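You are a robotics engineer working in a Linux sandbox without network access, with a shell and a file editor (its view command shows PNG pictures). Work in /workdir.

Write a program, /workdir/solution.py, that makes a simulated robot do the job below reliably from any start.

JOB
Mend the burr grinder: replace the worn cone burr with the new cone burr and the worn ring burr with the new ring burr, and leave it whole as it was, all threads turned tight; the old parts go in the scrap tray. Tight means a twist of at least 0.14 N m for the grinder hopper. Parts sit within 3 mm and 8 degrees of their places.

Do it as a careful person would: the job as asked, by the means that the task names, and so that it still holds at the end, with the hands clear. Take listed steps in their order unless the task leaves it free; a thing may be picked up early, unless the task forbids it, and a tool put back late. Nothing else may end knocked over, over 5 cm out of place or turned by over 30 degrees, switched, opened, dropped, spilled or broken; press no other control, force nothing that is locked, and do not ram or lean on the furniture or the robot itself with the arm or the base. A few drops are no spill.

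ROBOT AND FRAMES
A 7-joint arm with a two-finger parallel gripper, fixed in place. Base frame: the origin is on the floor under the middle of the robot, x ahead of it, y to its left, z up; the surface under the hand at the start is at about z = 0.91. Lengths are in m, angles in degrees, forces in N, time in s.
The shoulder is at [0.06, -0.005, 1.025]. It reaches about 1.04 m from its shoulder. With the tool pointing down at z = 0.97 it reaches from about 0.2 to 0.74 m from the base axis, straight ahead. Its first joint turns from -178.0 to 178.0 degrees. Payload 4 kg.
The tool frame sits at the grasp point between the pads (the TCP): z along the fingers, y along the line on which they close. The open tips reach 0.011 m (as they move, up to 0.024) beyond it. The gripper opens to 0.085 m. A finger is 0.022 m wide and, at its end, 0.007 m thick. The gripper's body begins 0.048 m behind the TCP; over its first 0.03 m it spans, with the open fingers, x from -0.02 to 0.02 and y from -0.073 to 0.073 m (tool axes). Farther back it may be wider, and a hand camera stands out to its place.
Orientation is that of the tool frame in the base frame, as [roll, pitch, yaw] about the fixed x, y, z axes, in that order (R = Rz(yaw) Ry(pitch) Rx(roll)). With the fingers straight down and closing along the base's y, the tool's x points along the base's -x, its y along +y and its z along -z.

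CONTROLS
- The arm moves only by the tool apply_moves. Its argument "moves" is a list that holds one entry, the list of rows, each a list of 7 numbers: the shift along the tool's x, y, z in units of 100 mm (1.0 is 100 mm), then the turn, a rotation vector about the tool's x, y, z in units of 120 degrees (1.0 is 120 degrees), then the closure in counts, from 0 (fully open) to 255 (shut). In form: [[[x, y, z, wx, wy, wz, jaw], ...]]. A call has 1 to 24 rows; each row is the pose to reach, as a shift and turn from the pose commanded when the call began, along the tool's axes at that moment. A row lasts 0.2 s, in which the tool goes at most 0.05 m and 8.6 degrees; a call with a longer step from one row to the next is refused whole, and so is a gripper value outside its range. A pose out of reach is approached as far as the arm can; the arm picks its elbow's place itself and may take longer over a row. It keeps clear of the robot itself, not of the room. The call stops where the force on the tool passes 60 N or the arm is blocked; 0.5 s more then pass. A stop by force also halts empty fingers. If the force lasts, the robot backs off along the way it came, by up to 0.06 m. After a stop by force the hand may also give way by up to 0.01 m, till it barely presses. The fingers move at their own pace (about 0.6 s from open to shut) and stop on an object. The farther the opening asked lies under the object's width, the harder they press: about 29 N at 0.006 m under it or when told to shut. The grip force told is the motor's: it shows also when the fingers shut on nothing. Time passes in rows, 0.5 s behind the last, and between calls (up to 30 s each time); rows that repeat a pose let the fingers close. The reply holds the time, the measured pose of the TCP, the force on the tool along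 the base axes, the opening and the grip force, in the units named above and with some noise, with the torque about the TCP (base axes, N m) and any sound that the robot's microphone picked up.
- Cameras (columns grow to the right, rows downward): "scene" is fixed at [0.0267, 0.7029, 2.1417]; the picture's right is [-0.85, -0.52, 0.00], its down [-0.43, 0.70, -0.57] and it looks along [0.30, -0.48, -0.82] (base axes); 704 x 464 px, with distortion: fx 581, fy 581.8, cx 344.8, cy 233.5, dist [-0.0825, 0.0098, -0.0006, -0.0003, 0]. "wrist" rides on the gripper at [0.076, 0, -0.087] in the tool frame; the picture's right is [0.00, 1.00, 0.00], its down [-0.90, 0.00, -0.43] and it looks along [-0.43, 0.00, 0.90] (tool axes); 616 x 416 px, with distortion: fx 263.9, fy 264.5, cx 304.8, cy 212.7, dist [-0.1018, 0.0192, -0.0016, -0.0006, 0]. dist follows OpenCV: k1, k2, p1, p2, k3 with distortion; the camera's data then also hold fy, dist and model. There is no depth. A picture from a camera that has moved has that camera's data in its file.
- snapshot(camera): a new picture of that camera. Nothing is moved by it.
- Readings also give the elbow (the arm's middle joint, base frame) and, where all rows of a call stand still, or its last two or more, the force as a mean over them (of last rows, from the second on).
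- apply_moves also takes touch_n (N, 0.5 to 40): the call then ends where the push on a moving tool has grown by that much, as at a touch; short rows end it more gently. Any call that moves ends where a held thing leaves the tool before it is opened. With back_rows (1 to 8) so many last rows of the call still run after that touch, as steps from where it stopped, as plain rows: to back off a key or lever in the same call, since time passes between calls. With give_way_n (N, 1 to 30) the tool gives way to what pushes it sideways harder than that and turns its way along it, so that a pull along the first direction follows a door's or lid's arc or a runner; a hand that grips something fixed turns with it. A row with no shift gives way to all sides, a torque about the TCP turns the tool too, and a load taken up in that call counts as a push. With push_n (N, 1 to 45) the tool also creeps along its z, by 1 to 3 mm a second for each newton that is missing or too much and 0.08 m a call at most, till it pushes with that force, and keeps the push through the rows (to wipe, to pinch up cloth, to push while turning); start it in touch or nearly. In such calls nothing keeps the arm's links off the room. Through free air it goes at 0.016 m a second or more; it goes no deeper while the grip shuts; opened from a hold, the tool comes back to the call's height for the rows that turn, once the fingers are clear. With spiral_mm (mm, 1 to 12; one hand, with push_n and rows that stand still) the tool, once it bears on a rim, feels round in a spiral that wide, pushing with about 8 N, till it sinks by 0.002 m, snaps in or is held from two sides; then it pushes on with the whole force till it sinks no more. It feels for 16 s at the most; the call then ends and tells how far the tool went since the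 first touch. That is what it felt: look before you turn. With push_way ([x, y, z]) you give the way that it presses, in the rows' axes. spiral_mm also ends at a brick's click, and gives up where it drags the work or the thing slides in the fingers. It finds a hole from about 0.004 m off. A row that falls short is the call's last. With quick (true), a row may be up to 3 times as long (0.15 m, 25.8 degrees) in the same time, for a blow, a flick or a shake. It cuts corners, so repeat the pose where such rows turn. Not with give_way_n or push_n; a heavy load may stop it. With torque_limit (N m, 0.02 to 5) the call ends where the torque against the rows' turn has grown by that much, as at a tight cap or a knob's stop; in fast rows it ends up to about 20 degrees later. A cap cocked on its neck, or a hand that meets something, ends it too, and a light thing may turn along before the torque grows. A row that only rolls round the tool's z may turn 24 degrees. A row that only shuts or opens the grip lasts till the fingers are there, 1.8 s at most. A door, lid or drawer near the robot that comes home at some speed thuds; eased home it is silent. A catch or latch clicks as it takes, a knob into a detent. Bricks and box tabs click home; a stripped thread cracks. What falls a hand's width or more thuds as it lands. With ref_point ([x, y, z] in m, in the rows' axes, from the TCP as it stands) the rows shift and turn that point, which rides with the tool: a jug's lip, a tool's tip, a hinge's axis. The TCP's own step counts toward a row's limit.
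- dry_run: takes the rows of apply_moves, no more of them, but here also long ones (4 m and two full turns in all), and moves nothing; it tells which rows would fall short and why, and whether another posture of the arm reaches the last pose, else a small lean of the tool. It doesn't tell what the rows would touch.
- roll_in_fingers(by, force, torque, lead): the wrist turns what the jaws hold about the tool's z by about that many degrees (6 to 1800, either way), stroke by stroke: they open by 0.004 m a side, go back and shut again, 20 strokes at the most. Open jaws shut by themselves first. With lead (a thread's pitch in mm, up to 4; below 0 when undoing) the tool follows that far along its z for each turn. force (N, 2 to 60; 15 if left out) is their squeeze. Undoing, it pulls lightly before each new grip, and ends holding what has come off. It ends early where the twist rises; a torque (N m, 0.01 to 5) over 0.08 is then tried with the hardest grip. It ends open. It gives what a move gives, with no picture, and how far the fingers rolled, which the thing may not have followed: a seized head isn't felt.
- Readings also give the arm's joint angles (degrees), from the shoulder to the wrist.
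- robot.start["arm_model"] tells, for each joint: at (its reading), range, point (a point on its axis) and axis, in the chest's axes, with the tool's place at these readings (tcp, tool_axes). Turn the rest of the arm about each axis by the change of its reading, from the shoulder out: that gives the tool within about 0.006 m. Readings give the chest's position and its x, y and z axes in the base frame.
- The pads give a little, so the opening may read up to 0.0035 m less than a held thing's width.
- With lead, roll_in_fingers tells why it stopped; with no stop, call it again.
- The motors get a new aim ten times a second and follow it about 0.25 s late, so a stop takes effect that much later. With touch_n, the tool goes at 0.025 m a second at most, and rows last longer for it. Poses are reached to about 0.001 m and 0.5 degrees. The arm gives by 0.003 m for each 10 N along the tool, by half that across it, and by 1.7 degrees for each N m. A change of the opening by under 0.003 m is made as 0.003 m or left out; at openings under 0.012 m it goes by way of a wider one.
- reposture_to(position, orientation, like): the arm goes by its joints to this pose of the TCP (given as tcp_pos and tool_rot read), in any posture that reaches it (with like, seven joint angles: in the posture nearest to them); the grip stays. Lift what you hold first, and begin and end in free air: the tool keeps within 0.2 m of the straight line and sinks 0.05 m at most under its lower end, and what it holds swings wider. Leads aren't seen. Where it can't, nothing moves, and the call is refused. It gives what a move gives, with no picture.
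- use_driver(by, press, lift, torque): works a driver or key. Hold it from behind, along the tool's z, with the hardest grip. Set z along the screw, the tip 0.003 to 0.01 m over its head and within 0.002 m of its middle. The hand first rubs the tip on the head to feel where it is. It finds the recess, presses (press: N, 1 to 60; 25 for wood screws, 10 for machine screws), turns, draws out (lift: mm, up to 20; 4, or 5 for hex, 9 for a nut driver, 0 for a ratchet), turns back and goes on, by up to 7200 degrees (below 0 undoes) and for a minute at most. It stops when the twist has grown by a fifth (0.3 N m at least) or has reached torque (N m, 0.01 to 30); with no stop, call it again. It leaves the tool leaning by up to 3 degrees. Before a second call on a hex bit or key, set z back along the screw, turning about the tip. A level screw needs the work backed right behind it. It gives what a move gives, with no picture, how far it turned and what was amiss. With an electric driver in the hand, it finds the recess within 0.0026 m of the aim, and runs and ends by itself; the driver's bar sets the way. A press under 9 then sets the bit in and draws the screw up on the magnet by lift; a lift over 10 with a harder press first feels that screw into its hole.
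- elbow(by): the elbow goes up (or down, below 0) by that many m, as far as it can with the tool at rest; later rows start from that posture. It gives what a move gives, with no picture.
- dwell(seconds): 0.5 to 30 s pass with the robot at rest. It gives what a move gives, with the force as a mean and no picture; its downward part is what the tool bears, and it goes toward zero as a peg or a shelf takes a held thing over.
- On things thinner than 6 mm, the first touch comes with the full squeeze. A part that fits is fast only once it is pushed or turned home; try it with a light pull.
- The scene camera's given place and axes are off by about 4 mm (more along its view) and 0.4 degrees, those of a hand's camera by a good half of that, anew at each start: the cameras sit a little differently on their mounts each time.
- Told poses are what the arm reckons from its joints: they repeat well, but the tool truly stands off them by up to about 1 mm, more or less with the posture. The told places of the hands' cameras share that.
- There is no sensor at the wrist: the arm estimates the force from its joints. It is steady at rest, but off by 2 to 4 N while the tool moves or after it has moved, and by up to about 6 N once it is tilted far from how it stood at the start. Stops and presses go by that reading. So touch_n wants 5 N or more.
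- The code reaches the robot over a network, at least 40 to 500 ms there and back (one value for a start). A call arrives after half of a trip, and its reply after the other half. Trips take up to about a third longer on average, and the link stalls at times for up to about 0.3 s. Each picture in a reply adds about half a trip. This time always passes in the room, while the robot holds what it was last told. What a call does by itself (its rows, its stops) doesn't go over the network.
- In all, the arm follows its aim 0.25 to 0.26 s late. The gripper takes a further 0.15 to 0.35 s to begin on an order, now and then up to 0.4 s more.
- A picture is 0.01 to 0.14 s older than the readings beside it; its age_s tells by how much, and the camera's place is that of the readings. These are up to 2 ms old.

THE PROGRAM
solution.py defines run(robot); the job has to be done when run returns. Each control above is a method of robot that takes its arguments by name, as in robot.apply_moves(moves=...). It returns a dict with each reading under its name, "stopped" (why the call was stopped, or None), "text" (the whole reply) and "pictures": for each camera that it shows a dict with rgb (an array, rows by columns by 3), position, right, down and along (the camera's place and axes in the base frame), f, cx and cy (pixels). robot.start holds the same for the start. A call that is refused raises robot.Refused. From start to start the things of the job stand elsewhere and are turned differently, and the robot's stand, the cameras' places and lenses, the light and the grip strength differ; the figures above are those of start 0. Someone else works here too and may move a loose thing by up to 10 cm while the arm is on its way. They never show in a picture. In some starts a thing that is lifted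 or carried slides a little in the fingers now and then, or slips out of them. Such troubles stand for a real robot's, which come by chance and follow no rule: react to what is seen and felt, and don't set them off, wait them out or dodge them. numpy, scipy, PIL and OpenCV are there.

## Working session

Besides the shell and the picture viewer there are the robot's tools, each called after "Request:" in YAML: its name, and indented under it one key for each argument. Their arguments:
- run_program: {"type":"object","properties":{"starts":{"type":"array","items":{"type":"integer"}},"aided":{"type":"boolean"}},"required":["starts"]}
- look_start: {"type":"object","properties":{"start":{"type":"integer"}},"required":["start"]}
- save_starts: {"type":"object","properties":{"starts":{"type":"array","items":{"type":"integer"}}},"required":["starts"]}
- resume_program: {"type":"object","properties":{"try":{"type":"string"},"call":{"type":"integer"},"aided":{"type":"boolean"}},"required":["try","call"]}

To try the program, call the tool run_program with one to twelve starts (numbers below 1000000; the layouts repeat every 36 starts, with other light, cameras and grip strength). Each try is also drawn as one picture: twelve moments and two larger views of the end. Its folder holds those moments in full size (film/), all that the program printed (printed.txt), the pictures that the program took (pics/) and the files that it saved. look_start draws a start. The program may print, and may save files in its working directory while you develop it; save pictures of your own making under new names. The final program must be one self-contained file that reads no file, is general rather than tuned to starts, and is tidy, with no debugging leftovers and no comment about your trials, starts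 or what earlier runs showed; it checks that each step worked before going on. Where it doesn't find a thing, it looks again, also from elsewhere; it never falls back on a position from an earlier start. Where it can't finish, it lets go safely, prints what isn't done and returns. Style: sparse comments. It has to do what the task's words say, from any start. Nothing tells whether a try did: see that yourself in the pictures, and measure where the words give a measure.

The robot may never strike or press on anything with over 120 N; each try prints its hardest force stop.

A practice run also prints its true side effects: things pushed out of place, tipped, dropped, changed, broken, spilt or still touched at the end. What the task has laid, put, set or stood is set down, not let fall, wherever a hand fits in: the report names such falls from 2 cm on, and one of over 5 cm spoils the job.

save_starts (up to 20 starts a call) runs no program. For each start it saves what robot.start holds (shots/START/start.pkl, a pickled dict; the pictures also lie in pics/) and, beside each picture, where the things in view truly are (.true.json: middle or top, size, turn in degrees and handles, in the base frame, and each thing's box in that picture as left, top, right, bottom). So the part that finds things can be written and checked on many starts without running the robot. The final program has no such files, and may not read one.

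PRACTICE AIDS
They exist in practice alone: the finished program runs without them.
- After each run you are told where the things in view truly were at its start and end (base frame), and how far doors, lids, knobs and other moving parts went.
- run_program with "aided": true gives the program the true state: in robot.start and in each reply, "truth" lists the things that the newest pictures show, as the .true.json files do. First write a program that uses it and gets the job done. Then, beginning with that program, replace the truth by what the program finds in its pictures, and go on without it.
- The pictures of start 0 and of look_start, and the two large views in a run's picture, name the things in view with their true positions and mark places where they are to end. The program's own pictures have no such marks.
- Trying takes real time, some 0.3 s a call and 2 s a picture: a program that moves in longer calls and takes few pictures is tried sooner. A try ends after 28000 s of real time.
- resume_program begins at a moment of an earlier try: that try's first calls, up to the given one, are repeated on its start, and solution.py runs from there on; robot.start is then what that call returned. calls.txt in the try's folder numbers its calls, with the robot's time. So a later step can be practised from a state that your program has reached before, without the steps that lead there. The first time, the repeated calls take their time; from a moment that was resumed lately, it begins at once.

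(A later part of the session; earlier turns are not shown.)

```bash
cd /workdir && ls && ls dev && wc -l dev/p*.py && cat dev/p0_head.py dev/p1*.py
```

```text
dev
pics
runs
shots
solution.py
start0
summ.py
summ.txt
v
aided.py
bak1
base.py
build.sh
e1.py
e2.py
e3.py
e4.py
e5.py
e6.py
e7.py
e8.py
lib.py
mont.py
mounts.pkl
old_aided_solution.py
p0_head.py
p1_hand.py
p2_view.py
p3_outline.py
p4_scan.py
p5_room.py
p6_job.py
show.py
sum.sh
t1.py
t2.py
t3.py
t4.py
tail.py
tr.sh
x1.py
x_drop.py
x_hand.py
x_rep.py
   68 dev/p0_head.py
  243 dev/p1_hand.py
  139 dev/p2_view.py
  141 dev/p3_outline.py
  275 dev/p4_scan.py
  219 dev/p5_room.py
  543 dev/p6_job.py
 1628 total
"""Replaces both burrs of the grinder, guided by the hand camera and by touch."""
from contextlib import suppress
from dataclasses import dataclass, field, replace
from functools import cached_property
from itertools import combinations, product

import cv2
import numpy as np
from scipy.optimize import least_squares, minimize
from scipy.spatial import ConvexHull
from scipy.spatial.transform import Rotation

UP = np.array([0.0, 0.0, 1.0])
COUNTER = 0.910
DECK = COUNTER + 0.150
TRAVEL = DECK + 0.110

SHOULDER = np.array([0.06, 0.0, 1.025])
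UPPER_ARM, FOREARM, WRIST = 0.4208, 0.3143, 0.3095
FULL_OPENING = 0.0851
PAD = 0.012


class Mishap(Exception):
    """A step went wrong; it may be tried again."""


class Lost(Mishap):
    """A whole search has not found a thing."""


def unit(degrees):
    a = np.radians(degrees)
    return np.array([np.cos(a), np.sin(a)])


def heading(v):
    return float(np.degrees(np.arctan2(v[1], v[0])))


def wrap(angle, period=360.0):
    return (angle + period / 2) % period - period / 2


def at(xy, z):
    return np.array([xy[0], xy[1], z])


def apart(a, b):
    """Distance on the level."""
    return float(np.hypot(a[0] - b[0], a[1] - b[1]))


def spin(vector):
    return Rotation.from_rotvec(vector, degrees=True).as_matrix()


def rotvec(matrix):
    return Rotation.from_matrix(matrix).as_rotvec(degrees=True)


def turned(yaw):
    return spin(UP * yaw)


def axes(yaw):
    """Columns: the direction yaw and the direction to its left."""
    return np.column_stack([unit(yaw), unit(yaw + 90)])


# ---------------------------------------------------------------- the arm

FLIP = np.diag([-1.0, 1.0, -1.0])
SWINGS = np.array(sorted(np.arange(-45, 60, 0.25), key=abs))


def bearing(p):
    return heading(p[:2] - SHOULDER[:2])


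def outward_swing(p, degrees):
    return Rotation.from_rotvec(np.multiply.outer(degrees, at(unit(bearing(p) - 90), 0)), degrees=True)


def needed_lean(p, fingers):
    """The least swing of the fingers, outward or inward, with which the arm reaches p."""
    fingers = outward_swing(p, SWINGS).apply(fingers)
    wrist = p - WRIST * fingers - SHOULDER
    span = np.linalg.norm(wrist, axis=1)
    corner = np.arccos(np.clip((FOREARM**2 + span**2 - UPPER_ARM**2) / (2 * FOREARM * span), -1, 1))
    slope = np.arcsin(wrist[:, 2] / span) - corner
    outward = (wrist * fingers)[:, :2].sum(1) / np.hypot(wrist[:, 0], wrist[:, 1])
    bend = np.degrees(np.arccos(np.clip(outward * np.cos(slope) + fingers[:, 2] * np.sin(slope), -1, 1)))
    fits = (span > 0.27) & (span < UPPER_ARM + FOREARM - 0.008) & (bend < 115) & (wrist[:, :2] @ unit(bearing(p)) > 0.1)
    return SWINGS[np.argmax(fits)]


@dataclass(frozen=True)
class Stance:
    """A tool pose. The camera looks toward yaw; tilt turns about that direction and about its left."""
    pos: np.ndarray
    yaw: float
    tilt: tuple = (0.0, 0.0)

    @classmethod
    def facing(cls, pos, yaw, tilt=(0.0, 0.0)):
        return cls(pos, bearing(pos) + (yaw - bearing(pos)) % 360, tilt)

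    @property
    def twist(self):
        """The last joint's turn: its range is about 5 to 355."""
        return self.yaw - bearing(self.pos)

    @cached_property
    def wanted_rot(self):
        return turned(self.yaw) @ spin(at(self.tilt, 0)) @ FLIP

    @cached_property
    def lean(self):
        return needed_lean(self.pos, self.wanted_rot[:, 2])

    @cached_property
    def rot(self):
        return outward_swing(self.pos, self.lean).as_matrix() @ self.wanted_rot

    def at_height(self, z):
        return replace(self, pos=at(self.pos, z))

    def raised(self, by):
        return replace(self, pos=self.pos + UP * by)

    def path_to(self, goal, count):
        """Even steps along an arc round the shoulder."""
        ends = [[bearing(s.pos), apart(s.pos, SHOULDER), s.pos[2], s.twist, *s.tilt] for s in (self, goal)]
        return [Stance(at(SHOULDER[:2] + unit(angle) * reach, z), angle + twist, tuple(tilt))
                for angle, reach, z, twist, *tilt in np.linspace(*ends, count + 1)[1:]]


def finger_length(width):
    """How far the fingertips reach beyond the TCP."""
    return float(np.interp(width, [0.014, 0.044, 0.060, 0.072, 0.085], [0.024, 0.0225, 0.020, 0.0165, 0.011]))


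def hand_spheres(width):
    """Rows of x, y, z in the tool frame and radius: the fingertips first, the wrist last."""
    half, tip = width / 2, finger_length(width)
    tips = [(x, side * (half + 0.004), z, 0.0045)
            for x, side, z in product((-0.007, 0, 0.007), (-1, 1), (tip - 0.0045, tip - 0.016))]
    links = [(0, side * y, z, radius) for side in (-1, 1) for y, z, radius in
             ((half + 0.006, tip - 0.032, 0.012), (half / 2 + 0.027, tip - 0.052, 0.017), (0.053, -0.064, 0.020),
              (0.018, -0.068, 0.020), (0.048, -0.092, 0.022))]
    camera = [(0.080, 0, -0.096, 0.023), (0.052, 0, -0.116, 0.016)] + [(0.056, y, -0.150, 0.02) for y in (-0.032, 0, 0.032)]
    plug = [(-0.042, y, -0.097, 0.021) for y in (-0.008, 0.008)]
    wrist = [(0, 0, -0.105, 0.040), (0, 0, -0.145, 0.042)] + [(0, 0, z, 0.050) for z in (-0.19, -0.25, -WRIST)]
    return np.array(tips + links + camera + plug + wrist)


class Hand:
    """Moves the tool. It keeps track of the commanded pose that rows start from, and of what it holds."""

    def __init__(self, robot):
        self.robot, self.now = robot, robot.start
        self.jaw, self.load, self.load_width = 0, None, 0.0
        self.mount, self.fell_short = np.zeros(6), False
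        self.resync()
        self.goal = self.stance

    @property
    def pos(self):
        return np.array(self.now["tcp_pos"], float)

    @property
    def rot(self):
        return Rotation.from_euler("xyz", self.now["tool_rot"], degrees=True).as_matrix()

    @property
    def width(self):
        return self.now["grip_width"]

    @property
    def stance(self):
        m = self.aim_rot @ FLIP
        yaw = heading([m[0, 0] + m[1, 1], m[1, 0] - m[0, 1]])
        by_joint = self.now["joint angles"][6] + 180 + bearing(self.pos)
        return Stance(self.aim_pos, by_joint + wrap(yaw - by_joint), tuple(rotvec(turned(-yaw) @ m)[:2]))

    def resync(self):
        self.aim_pos, self.aim_rot, self.trust = self.pos, self.rot, 0

    def send(self, poses, **options):
        rows = [[*map(float, self.aim_rot.T @ (p - self.aim_pos) * 10), *map(float, rotvec(self.aim_rot.T @ r) / 120),
                 self.jaw] for p, r in poses]
        self.now = self.robot.apply_moves(moves=[rows], **options)
        stopped = self.now["stopped"] or ""
        self.aim_pos, self.aim_rot = poses[-1]
        if stopped or "push_n" in options:
            self.aim_pos = at(self.aim_pos, self.pos[2])
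        shift, turn = self.pos - self.aim_pos, rotvec(self.rot @ self.aim_rot.T)
        if "measured one" in stopped or np.linalg.norm(shift) > 0.002 or np.linalg.norm(turn) > (0.6 if stopped else 1.2):
            self.resync()
        elif not options:
            # The tool lands round about the commanded pose, so a running mean recovers that.
            self.trust = min(self.trust + 1, 6)
            self.aim_pos = self.aim_pos + shift / (self.trust + 1)
            self.aim_rot = spin(turn / (self.trust + 1)) @ self.aim_rot
        if self.load and ("left the tool" in stopped or self.width < self.load_width - 0.006):
            self.load = None
            raise Mishap("a part slipped out of the fingers")
        return stopped

    @staticmethod
    def leg(start, goal, step, first=None):
        """Poses from one stance to the next, close enough together for rows."""
        count = int(max(np.linalg.norm(goal.pos - start.pos) / step, abs(goal.yaw - start.yaw) / 8)) + 1
        for _ in range(25):
            poses = [(s.pos, s.rot) for s in start.path_to(goal, count)]
            steps = zip([first or (start.pos, start.rot)] + poses, poses)
            if all(np.linalg.norm(q - p) < 0.045 and np.linalg.norm(rotvec(a.T @ b)) < 8.2 for (p, a), (q, b) in steps):
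                return poses
            count += 1 + count // 6
        raise Mishap("the arm has no smooth way there")

    def move(self, goal, step=0.035, via=(), **options):
        """Goes to the stance; tells why it stopped early, if it did."""
        self.goal, ahead = goal, [*via, goal]
        for _ in range(12):
            legs = [self.leg(self.stance, ahead[0], step, (self.aim_pos, self.aim_rot))]
            legs += [self.leg(a, b, step) for a, b in zip(ahead, ahead[1:])]
            stopped = self.send(sum(legs, [])[:21], **options)
            ahead = ahead[np.sum(np.cumsum([len(leg) for leg in legs]) <= 21):]
            if stopped or not ahead:
                return stopped
        return "the arm does not get there"

    def go(self, goal, step=0.035, via=()):
        stopped = self.move(goal, step, via)
        if stopped:
            raise Mishap(stopped)
        if np.linalg.norm(self.pos - goal.pos) > 0.006:
            self.fell_short = True
            raise Mishap("the arm fell short")

    def rise(self, z):
        self.go(self.goal.at_height(z), 0.025)

    def settle(self, goal):
        """Goes to the stance and trims away what is left of the sideways error."""
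        self.go(goal)
        for _ in range(3):
            if apart(self.pos, goal.pos) < 0.00025:
                break
            self.aim_pos = at(self.pos, self.aim_pos[2])
            self.move(goal)

    def feel(self, goal, force=7, via=()):
        """Creeps to the stance; tells whether something was met on the way."""
        return bool(self.move(goal, 0.005, via, touch_n=force))

    def open(self, width=FULL_OPENING):
        self.load = None
        jaw = int(round(255 * (1 - min(width, FULL_OPENING) / FULL_OPENING)))
        if jaw != self.jaw:
            self.jaw = jaw
            self.send([(self.aim_pos, self.aim_rot)])

    def shut(self):
        self.open(0.0)
        return self.width

    def hold(self, pose):
        """Notes where the gripped part is in the tool frame; the fingers have centred it between them."""
        self.load = pose.moved(self.rot.T, -self.rot.T @ self.pos)
        self.load.middle[1] = 0
        self.load_width = self.width

    def press(self, force, rows, turn=0.0, wiggle=0.0, **options):
        """Pushes down, turning about the goal's place and circling round it."""
        poses = [(at(self.goal.pos[:2] + wiggle * unit(90 * k) * (k < rows), self.aim_pos[2]),
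                  turned(turn * k / rows) @ self.aim_rot) for k in range(1, rows + 1)]
        stopped = self.send(poses, push_n=force, **options)
        self.goal = replace(self.goal, yaw=self.stance.yaw).at_height(self.pos[2])
        return stopped

    def roll(self, **arguments):
        self.load = None
        self.now = self.robot.roll_in_fingers(**arguments)
        self.resync()
        self.goal = replace(self.goal, pos=self.pos, yaw=self.stance.yaw)
        self.jaw = 255 if self.now["finger_force"] > 5 else int(255 * (1 - min(self.width / FULL_OPENING, 1)))
        return self.now["stopped"] or ""

    @property
    def twisted(self):
        """Near the base the first and third joints creep against each other."""
        first, _, third = np.abs(self.now["joint angles"][:3])
        return self.fell_short or first > 115 or third > 85

    def plain_posture(self):
        toward = bearing(self.pos)
        self.goal = Stance(at(SHOULDER[:2] + 0.40 * unit(toward), 1.23), toward + 180)
        angles = Rotation.from_matrix(self.goal.rot).as_euler("xyz", degrees=True)
        self.now = self.robot.reposture_to(position=self.goal.pos.tolist(), orientation=angles.tolist(),
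                                           like=[toward, 14, 0, 56, 0, 110, 0])
        self.resync()
        self.fell_short = False
        self.go(self.goal)

    def look(self):
        view = View(self.robot.snapshot(camera="wrist")["pictures"]["wrist"], self.mount)
        view.hide_gripper(self.pos, self.rot, self.width / 2)
        return view
```

```bash
cd /workdir && cat dev/p2*.py dev/p3*.py
```

```text
# ---------------------------------------------------------------- pictures

def blur(image, sigma):
    return cv2.GaussianBlur(image, (0, 0), sigma)


def sample(image, pixels):
    """Values of the image at any array of pixel positions; zero outside."""
    flat = np.clip(pixels, -100, 1e4).astype(np.float32).reshape(-1, 2)
    padded = np.resize(flat, (len(flat) // 1000 + 1, 1000, 2))
    values = cv2.remap(image, padded, None, cv2.INTER_LINEAR).reshape(-1, *image.shape[2:])
    return values[:len(flat)].reshape(pixels.shape[:-1] + image.shape[2:])


class View:
    """A picture, its camera, and which of its pixels the gripper leaves clear."""

    def __init__(self, picture, mount=np.zeros(6)):
        self.rgb = np.asarray(picture["rgb"], np.float32)
        self.log = np.log(self.rgb + 12)
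        self.soft = blur(self.log, 0.7)
        self.told_rot = np.array([picture["right"], picture["down"], picture["along"]], float)
        self.told_pos = np.array(picture["position"], float)
        self.focal = np.array([picture["f"], picture.get("fy", picture["f"])])
        self.middle = np.array([picture["cx"], picture["cy"]])
        self.dist = np.array(picture.get("dist", [0] * 5), float)
        self.correct(mount)
        self.clear = np.zeros(self.rgb.shape[:2], np.float32)
        self.clear[2:-2, 2:-2] = 1

    def hide(self, points):
        cv2.fillConvexPoly(self.clear, cv2.convexHull(np.int32(self.pixels(points)).reshape(-1, 2)), 0)

    def hide_gripper(self, pos, rot, half):
        outline = np.array([[-.012, half - .012, -.045], [-.012, half - .002, -.015], [-.012, half - .002, .024],
                            [.012, half - .001, .024], [.012, half + .010, .024], [.013, half + .014, -.012],
                            [.020, half + .040, -.030], [.020, .090, -.060], [-.030, .090, -.070]])
        for side in (1, -1):
            cv2.fillPoly(self.clear, [np.int32(self.pixels(pos + outline * [1, side, 1] @ rot.T))], 0)
        self.clear[int(self.pixels(pos + rot @ [0.02, 0, -0.048])[1]):] = 0

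    def correct(self, mount, shift=(0, 0)):
        """Applies the camera's error on its mount (shift and turn, in its own axes) and the arm's."""
        self.pos = self.told_pos + self.told_rot.T @ mount[:3] + at(shift, 0)
        self.rot = spin(mount[3:]) @ self.told_rot

    def pixels(self, points):
        c = (np.asarray(points) - self.pos) @ self.rot.T
        depth = np.maximum(c[..., 2], 1e-3)
        x, y = np.clip(c[..., 0] / depth, -3, 3), np.clip(c[..., 1] / depth, -3, 3)
        r2 = x * x + y * y
        k1, k2, p1, p2, k3 = self.dist
        near = np.minimum(r2, 3)
        gain = 1 + near * (k1 + near * (k2 + near * k3))
        u = x * gain + 2 * p1 * x * y + p2 * (r2 + 2 * x * x)
        v = y * gain + 2 * p2 * x * y + p1 * (r2 + 2 * y * y)
        return np.stack([u, v], -1) * self.focal + self.middle

    def onto(self, points, z):
        """Where the rays through these points meet the level z."""
        rays = points - self.pos
        return self.pos + rays * ((z - self.pos[2]) / np.minimum(rays[..., 2:], -1e-3))

    def sees(self, points):
        return sample(self.clear, self.pixels(points)) > 0.99

    def colours(self, points):
        return sample(self.rgb, self.pixels(points))


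class Grid:
    """A square raster on a level plane."""

    def __init__(self, middle, half, step, z=COUNTER):
        self.step, self.z = step, z
        self.origin = np.asarray(middle)[:2] - half
        ticks = np.arange(int(2 * half / step) + 1) * step
        x, y = np.meshgrid(self.origin[0] + ticks, self.origin[1] + ticks)
        self.points = np.dstack([x, y, np.full_like(x, z)])
        self.xy = self.points[..., :2]

    def cells(self, points):
        return (np.asarray(points)[..., :2] - self.origin) / self.step

    def texture(self, view):
        """The view laid on the plane: its fine detail, its colours and where it is usable."""
        pixels = view.pixels(self.points)
        log = sample(view.log, pixels)
        usable = (sample(view.clear, pixels) > 0.99) & (log.min(2) < np.log(250))
        weight = usable.astype(np.float32)
        grey = log.mean(2)
        detail = (blur(grey, 0.6) - blur(grey * weight, 2.5) / (blur(weight, 2.5) + 1e-6)) * weight
        return detail, log, usable


def calibrate(views):
    """The hand camera's mount error, from patches of the counter that several views share."""
    grid = Grid(np.mean([v.pos for v in views], 0), 0.35, 0.0015)
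    flats = [grid.texture(v) for v in views]
    size, reach, pairs = 10, 7, []
    for (i, (a, _, ok_a)), (j, (b, _, ok_b)) in combinations(enumerate(flats), 2):
        both = cv2.erode(np.uint8(ok_a & ok_b), np.ones((2 * size + 5,) * 2), borderValue=0)
        here, there = [], []
        for r, c in product(range(size + reach, len(a) - size - reach, 16), repeat=2):
            if not both[r, c]:
                continue
            wide = size + reach
            score = cv2.matchTemplate(b[r - wide:r + wide + 1, c - wide:c + wide + 1],
                                      a[r - size:r + size + 1, c - size:c + size + 1], cv2.TM_CCOEFF_NORMED)
            _, best, _, (x, y) = cv2.minMaxLoc(score)
            if best < 0.7 or min(x, y) == 0 or max(x, y) == 2 * reach:
                continue
            lines = np.array([score[y, x - 1:x + 2], score[y - 1:y + 2, x]])
            bend = 2 * best - lines[:, 0] - lines[:, 2]
            if bend.min() > 0.04:
                shift = np.array([x, y]) - reach + (lines[:, 2] - lines[:, 0]) / (2 * bend)
                here.append(grid.points[r, c])
                there.append(grid.points[r, c] + at(shift * grid.step, 0))
        if here:
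            pairs.append([(views[k], (np.array(p) - views[k].pos) @ views[k].rot.T) for k, p in ((i, here), (j, there))])

    def misfit(x):
        for view, shift in zip(views, x[6:].reshape(-1, 2)):
            view.correct(x[:6], shift)
        gaps = []
        for (a, p), (b, q) in pairs:
            seen = (a.onto(a.pos + p @ a.rot, COUNTER) - b.pos) @ b.rot.T
            gaps.append((seen[:, :2] / seen[:, 2:] - q[:, :2] / q[:, 2:]).ravel() / 0.0007)
        return np.concatenate(gaps)

    spread = np.r_[[0.001] * 3, [0.115] * 3, [0.0002] * 2 * len(views)]
    x = np.zeros(len(spread))
    for limit in (20, 3, 1.5):
        weight = 1 / np.hypot(1, misfit(x) / limit) ** 2
        x = least_squares(lambda x: np.r_[misfit(x) * weight, x / spread], x, x_scale=spread, max_nfev=6).x
    misfit(x)
    return x[:6]


# ---------------------------------------------------------------- outlines

def circle(radius, z, arcs=24):
    """An outline: points and their outward normals, in short runs."""
    normals = np.array([at(unit(a), 0) for a in np.arange(arcs * 4) * 90 / arcs]).reshape(arcs, 4, 3)
    return np.stack([normals * radius + UP * z, normals])


def line(start, end, z, runs=1):
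    points = np.linspace(at(start, z), at(end, z), runs * 4).reshape(runs, 4, 3)
    normal = at(unit(heading(np.subtract(end, start)) - 90), 0)
    return np.stack([points, np.broadcast_to(normal, points.shape)])


def join(*outlines):
    return np.concatenate(outlines, 1)


def box(back, front, half, z, corner=0.008):
    a, b, c = back + corner, front - corner, half - corner
    return join(line((a, -half), (b, -half), z, 5), line((front, -c), (front, c), z, 5),
                line((b, half), (a, half), z, 5), line((back, c), (back, -c), z, 5))


def sharpness(views, outline, places, rot=np.eye(3), half=0.15):
    """How well the pictures' edges follow the outline at each place, from 0 to 1."""
    places = np.asarray(places, float)
    points, normals = places[..., None, None, :] + outline[0] @ rot.T, outline[1] @ rot.T
    total, count = 0.0, 0.0
    for view in views:
        step = normals * np.linalg.norm(places.reshape(-1, 3).mean(0) + outline[0, 0, 0] * UP - view.pos) / view.focal[0]
        outer, inner = view.pixels(points + step), view.pixels(points - step)
        jump = np.linalg.norm((sample(view.soft, outer) - sample(view.soft, inner)).mean(-2), axis=-1)
        seen = np.minimum(sample(view.clear, outer), sample(view.clear, inner)).min(-1)
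        total = total + (seen * jump / (jump + half)).sum(-1)
        count = count + seen.sum(-1)
    return total / np.maximum(count, 0.4 * outline.shape[1] * len(views))


def climb(score, start, steps, reach=100):
    """The arguments of score's nearest maximum, at most so many steps from the start, and its value."""
    start = np.asarray(start, float)
    zero = np.zeros(len(start))
    best = minimize(lambda x: -score(start + x * steps), zero, method="Nelder-Mead", bounds=[(-reach, reach)] * len(start),
                    options={"initial_simplex": np.vstack([zero, np.eye(len(start))]), "xatol": 0.03, "fatol": 1e-3})
    return start + best.x * steps, -best.fun


def fit_level(views, outline, guess, reach, rot=np.eye(3), step=0.001):
    """The best place for an upright outline within reach of the guess, and its sharpness."""
    places = Grid(guess, reach, step, guess[2]).points.reshape(-1, 3)
    scores = np.concatenate([sharpness(views, outline, part, rot)
                             for part in np.array_split(places, len(places) // 500 + 1)])
    xy, score = climb(lambda xy: sharpness(views, outline, at(xy, guess[2]), rot), places[scores.argmax(), :2],
                      step / 2, 6)
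    return at(xy, guess[2]), score


def fit_free(views, outline, guess, reach, heights=(-0.004, 0, 0.004)):
    """As fit_level, with the height left free as well."""
    place, _ = max((fit_level(views, outline, guess + UP * dz, reach, step=0.0015) for dz in heights),
                   key=lambda fit: fit[1])
    return climb(lambda p: sharpness(views, outline, p), place, np.array([0.0006, 0.0006, 0.0015]), 6)


def peaks(values, radius, count):
    """Row and column of the highest local maxima."""
    values = values.astype(np.float32)
    rows, columns = np.nonzero(values >= cv2.dilate(values, np.ones((2 * radius + 1,) * 2)))
    order = np.argsort(-values[rows, columns])[:count]
    return list(zip(rows[order], columns[order]))


HOPPER_RIM = join(circle(0.0294, 0.078), circle(0.0263, 0.078))
RING_RIM = join(circle(0.0219, 0.026), circle(0.0191, 0.026))
CONE_TOP = circle(0.0071, 0.044, 12)
CONE_OUTLINE = join(CONE_TOP, circle(0.012, 0.008, 12))
BODY = join(box(-0.0625, 0.0625, 0.058, -0.006, 0.012), box(-0.090, 0.065, 0.0615, -0.142))


# ---------------------------------------------------------------- the grinder

def hopper_contrast(view, places):
    """For a distant view: high where a dark hopper stands in the middle of a plain, pale deck."""
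    toward = view.pos[:2] - places[..., :2]
    toward = toward / np.linalg.norm(toward, axis=-1, keepdims=True)

    def grey(spots):
        values = []
        for angle, radius, z in spots:
            xy = places[..., :2] + toward @ axes(angle).T * radius
            pixels = view.pixels(np.concatenate([xy, np.full_like(xy[..., :1], DECK + z)], -1))
            values.append(np.where(sample(view.clear, pixels) > 0.99, sample(view.soft, pixels).mean(-1), np.nan))
        return np.sort(values, 0)

    deck = grey(product(range(-75, 76, 25), (0.039, 0.048), [0]))
    wall = grey(product(range(-60, 61, 20), [0.022], (0.012, 0.019)))
    contrast = deck[1] - wall[-2] - 0.5 * (deck[-2] - deck[1]) - 0.5 * (wall[-2] - wall[1])
    return np.nan_to_num(contrast, nan=-1)


def body_yaw(views, xy):
    """The direction from the grinder's front to its back."""
    def score(yaw):
        return sharpness(views, BODY, at(xy, DECK), turned(np.ravel(yaw)[0]))
    return climb(score, [max(range(0, 360, 3), key=score)], 1.0)[0][0]


def fit_body(views, xy, yaw):
    """Place and yaw of the grinder's outline; they repeat well, but are not centred exactly on the seat."""
    place, _ = fit_level(views, BODY, at(xy, DECK), 0.03, turned(yaw), 0.002)
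    best, _ = climb(lambda p: sharpness(views, BODY, p[:3], turned(p[3])), [*place, yaw],
                    np.array([0.0006, 0.0006, 0.0015, 1.0]), 8)
    return best[:2], best[3]


def guess_grinder(view):
    """From a distant view: pairs of merit and rough place of the hopper's axis."""
    grid = Grid(SHOULDER + [0.3, 0, 0], 0.66, 0.004, DECK)
    near = (np.linalg.norm(grid.xy - SHOULDER[:2], axis=-1) < 0.64) & view.sees(grid.points)
    scores = np.full(near.shape, -1.0)
    scores[near] = hopper_contrast(view, grid.points[near])
    outline, guesses = join(BODY, circle(0.0294, 0.078, 12), circle(0.0294, 0, 8)), []
    for cell in peaks(scores, 6, 4):
        best, sharp = climb(lambda p: sharpness([view], outline, at(p, DECK), turned(p[2])),
                            [*grid.xy[cell], body_yaw([view], grid.xy[cell])], np.array([0.002, 0.002, 3]))
        guesses.append((sharp + 0.25 * scores[cell], best[:2]))
    return guesses


def spot_hopper(views):
    """From a round of close views: the foot of the hopper on the grinder, and the sharpness of its rim."""
    grid = Grid(np.mean([v.pos for v in views], 0), 0.25, 0.002, DECK + 0.078)
    seen = np.array([v.sees(grid.points) for v in views])
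    grey = np.array([sample(v.soft, v.pixels(grid.points)).mean(-1) for v in views])
    palest = np.float32(np.where(seen.any(0), (grey * seen).max(0), np.median(grey[seen])))
    darkness = blur(palest, 0.035 / grid.step) - blur(palest, 0.012 / grid.step)
    return max((fit_free(views, HOPPER_RIM, at(grid.xy[cell], DECK), 0.018) for cell in peaks(darkness, 15, 3)),
               key=lambda fit: fit[1])
```

```bash
cd /workdir && cat dev/p4*.py dev/p5*.py
```

```text
# ---------------------------------------------------------------- finding loose parts

@dataclass(eq=False)
class Shape:
    """A solid of revolution. Upright, the TCP takes it at grip_height; lying, at its waist."""
    profile: tuple
    top: np.ndarray
    grip_height: float
    waist: float
    lying_tilt: float = 90.0

    @property
    def height(self):
        return self.profile[-1][0]

    @property
    def radius(self):
        return self.profile[0][1]

    @property
    def width(self):
        return 2 * self.profile[-1][1]

    def resting(self, xy, axis, level):
        """The pose in which the part's middle is over xy and it just touches the level."""
        side = np.hypot(axis[0], axis[1])
        lowest = min((z - self.height / 2) * axis[2] - r * side for z, r in self.profile)
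        return Pose(self, at(xy, level - lowest), axis)

    def standing(self, foot, score=0.0):
        return Pose(self, foot + UP * self.height / 2, UP, score)


CONE = Shape(((0, 0.012), (0.008, 0.012), (0.024, 0.0073), (0.044, 0.007)), CONE_TOP, 0.050, 0.034, 97.0)
RING = Shape(((0, 0.022), (0.026, 0.022)), RING_RIM, 0.034, 0.013)
HOPPER = Shape(((0, 0.0295), (0.078, 0.0295)), HOPPER_RIM, 0.052, 0.045)
AROUND = np.array([at(unit(a), 0) for a in range(0, 360, 20)])


def tipped(tilt, toward):
    return at(unit(toward) * np.sin(np.radians(tilt)), np.cos(np.radians(tilt)))


@dataclass
class Pose:
    shape: Shape
    middle: np.ndarray
    axis: np.ndarray
    score: float = 0.0

    @property
    def tilt(self):
        return float(np.degrees(np.arccos(np.clip(self.axis[2], -1, 1))))

    @property
    def foot(self):
        return self.middle - self.axis * self.shape.height / 2

    @property
    def rot(self):
        return spin(at(unit(heading(self.axis) + 90), 0) * self.tilt)

    @property
    def bottom(self):
        return self.hoops()[..., 2].min()

    def hoops(self, scale=1.0):
        return self.foot + np.array([AROUND * r * scale + UP * z for z, r in self.shape.profile]) @ self.rot.T

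    def moved(self, rot, shift):
        return replace(self, middle=rot @ self.middle + shift, axis=rot @ self.axis)

    def plumb(self, level):
        """Upright on that level, under the same top."""
        return self.shape.standing(at(self.foot + self.axis * self.shape.height, level), self.score)

    def reversed(self):
        return replace(self, axis=-self.axis)


def grown(mask, radius):
    return cv2.distanceTransform(np.uint8(~mask), cv2.DIST_L2, 5) <= radius


def opened(mask, radius):
    return grown(~grown(~mask, radius), radius)


def is_blue(tint):
    return tint[..., 2] - tint[..., 0] > 0.55


def is_red(tint):
    return (tint[..., 0] - tint[..., 1] > 0.33) & (tint[..., 1] - tint[..., 2] < 0.12)


class Evidence:
    """For each view, laid on one level: +1 where a part may be in the way, -1 where none is."""

    def __init__(self, views, grid, maps, shape, level, uneven=False):
        self.views, self.grid, self.maps, self.shape = views, grid, maps, shape
        self.level, self.uneven = level, uneven

    def match(self, pose, reach=0.0):
        """The shift of the pose, within reach, at which its silhouettes fit best, and how well."""
        grid, hoops = self.grid, pose.hoops()
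        slack, rim = int(reach / grid.step), 0.009 / grid.step
        total, count = 0.0, 0.0
        for view, evidence in zip(self.views, self.maps):
            cells = grid.cells(view.onto(hoops, grid.z))
            corner = np.floor(cells.min((0, 1)) - rim)
            size = np.minimum(np.ceil(cells.max((0, 1)) + rim - corner), 300).astype(int)
            cells = np.int32((cells - corner) * 16)
            inside = np.zeros(size[::-1], np.uint8)
            for pair in zip(cells, cells[1:]):
                cv2.fillConvexPoly(inside, cv2.convexHull(np.vstack(pair)), 255, cv2.LINE_AA, 4)
            away = cv2.distanceTransform(np.uint8(inside < 128), cv2.DIST_L2, 3)
            shell = (away > rim * 0.35) & (away <= rim)
            if pose.shape is RING and abs(pose.axis[2]) > 0.8:
                bore = np.int32(0.7 * cells.mean(0) + 0.3 * cells.mean((0, 1)))
                cv2.fillConvexPoly(inside, bore, 0, cv2.LINE_AA, 4)
            template = np.float32(inside / max(inside.sum(), 1) - shell / max(shell.sum(), 1)) / 2
            window = cv2.warpAffine(evidence, np.c_[np.eye(2), slack - corner], tuple(size + 2 * slack))
            total = total + cv2.matchTemplate(window, template, cv2.TM_CCORR)
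            count += view.sees(pose.middle)
        _, best, _, cell = cv2.minMaxLoc(total / max(count, 2.0))
        return (np.array(cell) - slack) * grid.step * 0.9, best

    def slide(self, xy, axis):
        lift = 0.004 * self.uneven
        xy = xy + self.match(self.shape.resting(xy, axis, self.level(xy) + lift), 0.016)[0]
        pose = self.shape.resting(xy, axis, self.level(xy) + lift)
        return replace(pose, score=self.match(pose)[1])

    def refine(self, pose):
        """Adjusts place and tilt (and on an uneven top the height) by silhouettes and the top's outline."""
        level = self.level(pose.middle)

        def moved(x):
            lift = abs(x[4]) if self.uneven else 0
            return self.shape.resting(x[:2], spin(pose.rot @ at(x[2:4], 0)) @ pose.axis, level + lift)

        def score(x):
            p = moved(x)
            edges = sharpness(self.views, self.shape.top, p.foot, p.rot)
            return self.match(p)[1] + 0.5 * (edges - 0.4) * max(p.axis[2], 0.3)

        free = 4 + self.uneven
        x, best = climb(score, [*pose.middle[:2], 0, 0, 0.004][:free], np.array([0.0015, 0.0015, 5, 5, 0.003])[:free])
        return replace(moved(x), score=best)

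    def fit(self, xy):
        """The pose near xy that explains the views best."""
        shape, standing = self.shape, self.slide(xy, UP)
        if shape is not CONE and standing.score > 0.1:
            foot, sharp = fit_free(self.views, shape.top, standing.foot, 0.0075)
            if sharp > 0.56 and abs(foot[2] - standing.foot[2]) < 0.010:
                return shape.standing(foot, 1 + sharp)
        tilts = (25, 55, shape.lying_tilt, 115) if self.uneven else (shape.lying_tilt,)
        options = [max((self.slide(xy, tipped(tilt, a)) for a in range(0, 360, 20)), key=lambda p: p.score)
                   for tilt in tilts] + [standing] * (shape is CONE)
        options = sorted(options, key=lambda p: -p.score)[:2]
        return max((self.refine(p) if p.score > 0.33 else p for p in options), key=lambda p: p.score)

    def poses(self, count=5):
        """A pose for each of the blobs that could be this part."""
        grid, radius = self.grid, self.shape.radius / self.grid.step
        level = grid.points + UP * 0.012
        mean = np.mean([sample(m, grid.cells(v.onto(level, grid.z))) for v, m in zip(self.views, self.maps)], 0)
        blobs = blur(np.maximum(blur(mean, 0.002 / grid.step), 0), 0.8 * radius)
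        return [self.fit(grid.xy[cell]) for cell in peaks(blobs, int(radius), count) if blobs[cell] > 0.05]


def poses_on_plain(views, top, part):
    """Poses of the part on a top of one colour. Rust is warmer than any shadow; steel and the hopper are not."""
    grid = Grid(top.middle, 0.11, 0.001, top.middle[2] + top.half[2])
    maps = []
    for view in views:
        seen = top.covers(grid.xy, -0.006) & view.sees(grid.points)
        if seen.sum() < 1000:
            return []
        log = np.log(blur(view.colours(grid.points), 0.8) + 3)
        grey = log.mean(2)
        tint = log - np.median(log[seen & (grey >= np.median(grey[seen]))], 0)
        dark, warm = -tint.mean(2), tint[..., 1] - tint[..., 2]
        odd = warm + 0.1 * dark if part.worn else dark - 2 * np.maximum(warm, 0)
        maps.append(np.float32(np.clip((odd - 0.33) / 0.08, -1, 1) * seen))
    return Evidence(views, grid, maps, part.shape, lambda xy: grid.z, uneven=True).poses(3)


class CounterScan:
    """The views of a round agree where they see the speckled counter itself."""

    def __init__(self, views):
        self.views = views
        self.grid = grid = Grid(np.mean([v.pos for v in views], 0), 0.28, 0.00125)
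        mm = 0.001 / grid.step
        details, logs, usable = zip(*(grid.texture(v) for v in views))
        unlike = np.full((len(views),) + grid.xy.shape[:2], np.nan, np.float32)
        for i, j in combinations(range(len(views)), 2):
            a, b, both = details[i], details[j], usable[i] & usable[j]
            gap, grain = blur((a - b) ** 2, 1.6), blur(a * a + b * b, 1.6)
            matching = both & (gap < 0.3 * grain)
            if matching.any():
                gap = (gap + 1e-4) / (np.minimum(grain, 2 * np.median(grain[matching])) + 1e-4)
                gap[~both] = np.nan
                unlike[i], unlike[j] = np.fmin(unlike[i], gap), np.fmin(unlike[j], gap)
        self.maps, pads, stones, colours = [], [], [], []
        for gap, log in zip(unlike, logs):
            stone = opened(blur(np.minimum(np.nan_to_num(gap, nan=1), 1), 2) < 0.45, 6 * mm)
            colours.append(np.median(log[stone] if stone.any() else log.reshape(-1, 3), 0))
            tint = blur(log, 0.8) - colours[-1]
            pad, tray = is_blue(tint), is_red(tint)
            pad &= grown(opened(pad, 8 * mm), 25 * mm)
            tray &= grown(opened(tray, 8 * mm), 12 * mm)
            glare = opened((tint.mean(2) > 0.45) | (log.min(2) > np.log(245)), 12 * mm)
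            evidence = np.nan_to_num(np.clip((gap - 0.45) / 0.2, -1, 1))
            evidence[(evidence > 0) & grown(glare, 10 * mm)] = 0
            evidence[grown(pad, 1.3 * mm) | tray] = -1
            self.maps.append(evidence)
            pads.append(pad)
            stones.append(stone & ~grown(pad | tray, 3 * mm))
        self.pad = opened(np.any(pads, 0), 5 * mm)
        self.bare = np.any(stones, 0)
        self.covered = (np.mean(self.maps, 0) > 0.4) & ~self.bare
        self.stone_colour = np.median(colours, 0)

    def pad_share(self, xy, radius):
        return sample(np.uint8(self.pad), self.grid.cells(xy[:2] + AROUND[:, :2] * radius)).mean()

    def level(self, xy):
        return COUNTER + 0.004 * (self.pad_share(xy, 0.016) > 0.5)

    def poses(self, shape):
        step, maps = self.grid.step, []
        widest, longest = 1.3 * shape.radius + 0.008, 1.9 * (shape.height + shape.radius) + 0.024
        for evidence in self.maps:
            solid = blur(np.where(evidence == 0, 1, evidence), 0.0025 / step) > 0
            bulky = grown(opened(solid, widest / step), 0.45 * widest / step)
            _, labels, boxes, _ = cv2.connectedComponentsWithStats(np.uint8(solid & ~bulky))
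            bulky |= solid & (np.hypot(boxes[:, 2], boxes[:, 3]) > longest / step)[labels]
            maps.append(np.where(bulky & (evidence > 0), 0, evidence))
        found = Evidence(self.views, self.grid, maps, shape, self.level).poses()
        return found + self.ring_on_pad() if shape is RING else found

    def ring_on_pad(self):
        """A bright ring mirrors the pad that it stands on, so only its rim shows."""
        places = self.grid.points[::2, ::2][grown(self.pad, 0.012 / self.grid.step)[::2, ::2]] + UP * 0.003
        if not len(places):
            return []
        scores = np.concatenate([sharpness(self.views, circle(0.022, 0.026, 8), part)
                                 for part in np.array_split(places, len(places) // 1000 + 1)])
        foot, sharp = fit_free(self.views, RING_RIM, places[scores.argmax()], 0.003)
        return [RING.standing(foot, 1 + sharp)] if sharp > 0.56 else []

    def tint(self, points):
        """The points' typical colour against the counter's."""
        seen = np.vstack([sample(v.soft, v.pixels(points))[v.sees(points)] for v in self.views])
        return np.median(seen, 0) - self.stone_colour if len(seen) else np.zeros(3)

    def is_rusty(self, pose):
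        hoops = pose.hoops(0.93)
        tint = self.tint(np.concatenate([hoops[-1], 0.7 * hoops[-1] + 0.3 * hoops[0]]))
        return tint[0] - tint[2] > 0.15 and tint.mean() < -0.3

    def dark_end_down(self, pose):
        """The hopper's foot is black, its tube is smoky."""
        ends = [0.0, 0.0]
        for view, (k, z) in product(self.views, enumerate((0.012, 0.064))):
            wall = pose.foot + (AROUND * HOPPER.radius + UP * z) @ pose.rot.T
            facing = np.argsort(AROUND @ pose.rot.T @ (view.pos - pose.middle))[-4:]
            ends[k] += sample(view.soft, view.pixels(wall[facing])).mean() * view.sees(pose.middle)
        return pose if ends[0] <= ends[1] else pose.reversed()


# ---------------------------------------------------------------- the room

@dataclass(eq=False)
class Part:
    name: str
    shape: Shape
    worn: bool = False
    fitted: bool = False
    pose: Pose = None
    steady: bool = False
    missed: Pose = None
    failed_grips: list = field(default_factory=list)


@dataclass
class Block:
    """A box, or a cylinder about its z."""
    middle: np.ndarray
    half: tuple
    rot: np.ndarray
    round: bool = False

    def gap(self, points):
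        local = np.abs((points - self.middle) @ self.rot)
        if self.round:
            local[..., 0], local[..., 1] = np.hypot(local[..., 0], local[..., 1]), 0
        return np.linalg.norm(np.maximum(local - self.half, 0), axis=-1)

    def covers(self, xy, margin=0.0):
        local = np.abs((xy[..., :2] - self.middle[:2]) @ self.rot[:2, :2])
        return (local < np.add(self.half[:2], margin)).all(-1)


def fit_rectangle(grid, evidence, half, margin, yaws):
    """Score, middle and yaw of the rectangle that has the most evidence inside and the least round it."""
    count = int((np.hypot(*half) + 1.5 * margin) / grid.step)
    offsets = np.dstack(np.meshgrid(*[np.arange(-count, count + 1) * grid.step] * 2))
    fits = []
    for yaw in yaws:
        beyond = (np.abs(offsets @ axes(yaw)) - half).max(-1)
        inside, rim = beyond < 0, (beyond >= 0) & (beyond < margin)
        weights = np.float32(inside / inside.sum() - rim / rim.sum()) / 2
        scores = cv2.filter2D(np.float32(evidence), -1, weights, borderType=cv2.BORDER_CONSTANT)
        _, best, _, (column, row) = cv2.minMaxLoc(scores)
        fits.append((best, grid.xy[row, column], yaw))
    return max(fits, key=lambda fit: fit[0])


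def occupied(stances, width, load=None):
    """The middles, at each stance, and the radii of spheres that fill the hand and its load."""
    spheres = hand_spheres(width)
    if load:
        hoops = load.hoops().reshape(-1, 3)
        spheres = np.vstack([np.c_[hoops, np.full(len(hoops), 0.001)], spheres])
    return np.array([s.pos + spheres[:, :3] @ s.rot.T for s in stances]), spheres[:, 3]


class Room:
    """What is known of the counter and the things on it."""

    def __init__(self, parts):
        self.parts = parts
        self.grid = Grid(SHOULDER + [0.3, 0, 0], 0.75, 0.004)
        self.bare = np.zeros(self.grid.xy.shape[:2], bool)
        self.covered = self.bare.copy()
        self.axis = self.yaw = self.leaflet = self.tray = self.walls = self.stone_colour = None

    def beside(self, back, left):
        return self.axis + axes(self.yaw) @ [back, left]

    def place_grinder(self, axis, yaw):
        self.axis, self.yaw = axis[:2], yaw
        for part in self.parts:
            if part.fitted:
                part.pose = part.shape.standing(at(axis, DECK))

    @property
    def deck(self):
        return Block(at(self.axis, DECK - 0.075), (0.0625, 0.058, 0.075), turned(self.yaw))

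    def note(self, scan):
        cells = scan.grid.cells(self.grid.points)
        self.bare |= opened(sample(np.uint8(scan.bare), cells) > 0, 2)
        self.bare &= sample(np.uint8(scan.pad), cells) == 0
        self.covered |= sample(np.uint8(scan.covered), cells) > 0
        self.stone_colour = scan.stone_colour
        # No wall runs through the counter that was seen, just in front of it, behind the grinder or by the robot.
        counter = self.grid.xy[opened(self.bare, 2)]
        self.walls = ConvexHull(np.vstack([counter, counter - 0.12 * unit(self.yaw), self.beside(0.18, 0),
                                           SHOULDER[:2] + 0.22 * AROUND[:, :2]])).equations

    def indoors(self, points):
        """The distance to the nearest place where a wall could be."""
        return -(points[..., :2] @ self.walls[:, :2].T + self.walls[:, 2]).max(-1)

    def inward(self, xy):
        """The nearest place at which the hand can turn right round."""
        xy = xy[:2]
        for _ in range(12):
            excess = self.walls[:, :2] @ xy + self.walls[:, 2] + 0.118
            xy = xy - self.walls[excess.argmax(), :2] * max(excess.max(), 0)
        return xy

    def find_leaflet(self):
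        """The leaflet stands behind the grinder and leans back from its lower edge."""
        back = (self.grid.xy - self.axis) @ unit(self.yaw)
        evidence = np.where(self.bare, -1.0, self.covered * (back > 0.06) * (back < 0.32))
        evidence[self.deck.covers(self.grid.xy, 0.03)] = 0
        _, middle, yaw = fit_rectangle(self.grid, evidence, (0.07, 0.21), 0.03, self.yaw + np.arange(-24, 25, 2))
        rot = turned(yaw) @ spin([0, 26, 0])
        edge = at(middle - 0.075 * unit(yaw), COUNTER)
        sideways = np.arange(0.13, 0.31, 0.004)
        ends = []
        for side in (-1, 1):
            behind = middle - 0.04 * unit(yaw) + np.outer(side * sideways, unit(yaw + 90))
            bare = sample(np.uint8(self.bare), self.grid.cells(behind)) > 0
            ends.append(side * (sideways[~bare].max(initial=0.13) + 0.008))
        self.leaflet = Block(edge + rot @ [0.08, np.mean(ends), 0.15], (0.08, np.ptp(ends) / 2, 0.15), rot)

    def find_tray(self, views):
        """Updates the tray if these views show it, and tells whether they do."""
        grid = Grid(np.mean([v.pos for v in views], 0), 0.26, 0.002, COUNTER + 0.026)
        seen = np.array([v.sees(grid.points) for v in views])
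        red = np.array([is_red(sample(v.soft, v.pixels(grid.points)) - self.stone_colour) for v in views])
        evidence = ((2 * red - 1) * seen).sum(0) / np.maximum(seen.sum(0), 1)
        score, middle, yaw = fit_rectangle(grid, evidence, (0.070, 0.060), 0.015, np.arange(0, 180, 3))
        if score < 0.77:
            return False
        self.tray = Block(at(middle, COUNTER + 0.002), (0.067, 0.057, 0.002), turned(yaw))
        return True

    def tray_under(self, view, xy):
        floor = at(xy, COUNTER + 0.004) + np.vstack([AROUND * radius for radius in (0.008, 0.016, 0.022)])
        floor = floor[view.sees(floor)]
        return len(floor) < 5 or is_red(sample(view.soft, view.pixels(floor)) - self.stone_colour).mean() > 0.35

    def blocks(self, ignore):
        found = [self.deck, Block(at(self.axis, DECK), (0.0255, 0, 0.010), np.eye(3), True),
                 Block(at(self.axis, DECK), (0.004, 0, 0.018), np.eye(3), True),
                 Block(at(self.beside(-0.0125, 0), COUNTER), (0.078, 0.062, 0.012), turned(self.yaw))]
        if self.leaflet:
            found.append(self.leaflet)
        if self.tray:
            tray = self.tray
            found += [Block(tray.middle + tray.rot @ place * side, half, tray.rot) for side in (-1, 1) for place, half in
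                      (((0.0685, 0, 0), (0.002, 0.060, 0.026)), ((0, 0.0585, 0), (0.070, 0.002, 0.026)))]
        return found + [Block(p.pose.middle, (p.shape.radius, 0, p.shape.height / 2), p.pose.rot, True)
                        for p in self.parts if p.pose and p is not ignore]

    def gaps(self, stances, width, load=None, ignore=None):
        """For each stance, how clear of all things each sphere of the hand and each point of its load is."""
        points, radii = occupied(stances, width, load)
        gaps = np.min([block.gap(points) for block in self.blocks(ignore)], 0)
        return np.where(radii > 0.01, np.minimum(gaps, points[..., 2] - COUNTER), gaps) - radii

    def wall_gaps(self, stances, width):
        points, radii = occupied(stances, width)
        return (self.indoors(points) - radii).min(1)

    def cramp(self, stances, width, load=None, ignore=None):
        """A cost for each stance: zero with room to spare, 100 or more where the hand would touch."""
        gaps = self.gaps(stances, width, load, ignore)
        return ((np.maximum(0, 1 - gaps / 0.025) ** 2).sum(1) + 100 * (gaps.min(1) < -0.0005)
                + 1000 * np.maximum(0, 0.015 - self.wall_gaps(stances, width)))

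    def roomy_spots(self, near, ignore):
        """Bare places well away from other things, with a cost for each, the best first."""
        step = self.grid.step
        edge = cv2.distanceTransform(np.uint8(~opened(~self.bare, 0.008 / step)), cv2.DIST_L2, 5)[::3, ::3] * step
        points = self.grid.points[::3, ::3]
        space = np.min([b.gap(points + UP * z) for b in self.blocks(ignore) for z in (0.02, 0.14)], 0)
        reach = np.linalg.norm(points[..., :2] - SHOULDER[:2], axis=-1)
        merit = (2 * np.minimum(edge, 0.06) + np.minimum(space, 0.11) - np.abs(reach - np.clip(reach, 0.30, 0.56))
                 - 0.25 * np.linalg.norm(points[..., :2] - near[:2], axis=-1))
        merit[(edge < 0.035) | (space < 0.045) | (self.indoors(points) < 0.11) | (reach < 0.24) | (reach > 0.64)] = -1
        return [(points[cell][:2], -60 * merit[cell]) for cell in peaks(merit, 2, 10) if merit[cell] > -1]


# ---------------------------------------------------------------- choosing grips

def righting_tilt(axis_in_tool):
    """The tool's tilt at which a held part stands upright."""
    axis = FLIP @ axis_in_tool
    return unit(heading(axis) - 90) * np.degrees(np.arccos(np.clip(axis[2], -1, 1)))


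def can_right(tilt):
    return abs(tilt[0]) < 35 and -38 < tilt[1] < 72


def grips(part):
    """Ways to take a part: the tool's stance, the width between the pads, and a cost."""
    pose, shape = part.pose, part.shape
    if pose.tilt < 40 or pose.tilt > 140:
        up = pose if pose.tilt < 90 else pose.reversed()
        point = up.foot + up.axis * (shape.grip_height - PAD)
        pitches = (-30,) if pose.tilt > 90 and not part.worn else (0, -15, -30)
        options = [(point, yaw, pitch, shape.width, abs(pitch) / 8 + 10 * abs(unit(yaw + 90) @ pose.axis[:2]))
                   for yaw, pitch in product(range(0, 360, 10), pitches)]
    else:
        point, back = pose.foot + pose.axis * shape.waist, heading(pose.axis)
        options = [(point, back + side, pitch, shape.width, abs(pitch) / 30)
                   for side, pitch in product((0, 180), (-32, -22, 0, 20, 56))]
        if shape is not HOPPER:
            options += [(pose.middle, back + side, pitch, shape.height, 12)
                        for side, pitch in product((90, 270), (-25, 0))]
    for point, yaw, pitch, width, cost in options:
        stance = Stance.facing(point, yaw, (0, pitch))
        stance = replace(stance, pos=point - PAD * stance.rot[:, 2])
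        tips = stance.pos + np.array([(x, 0, finger_length(width)) for x in (-0.011, 0.011)]) @ stance.rot.T
        stance = stance.raised(max(0, pose.bottom + 0.0015 - tips[:, 2].min()))
        if not part.worn and pose.tilt < 140 and not can_right(righting_tilt(stance.rot.T @ pose.axis)):
            cost += 8
        cost += 12 * sum(apart(old.pos, stance.pos) < 0.02 and abs(wrap(old.yaw - stance.yaw)) < 35
                         and old.tilt == stance.tilt for old in part.failed_grips)
        if 12 < stance.twist < 348:
            yield stance, width, cost + abs(stance.lean) / 3 + abs(stance.twist - 180) * (0.002 + abs(pitch) / 4000)
```

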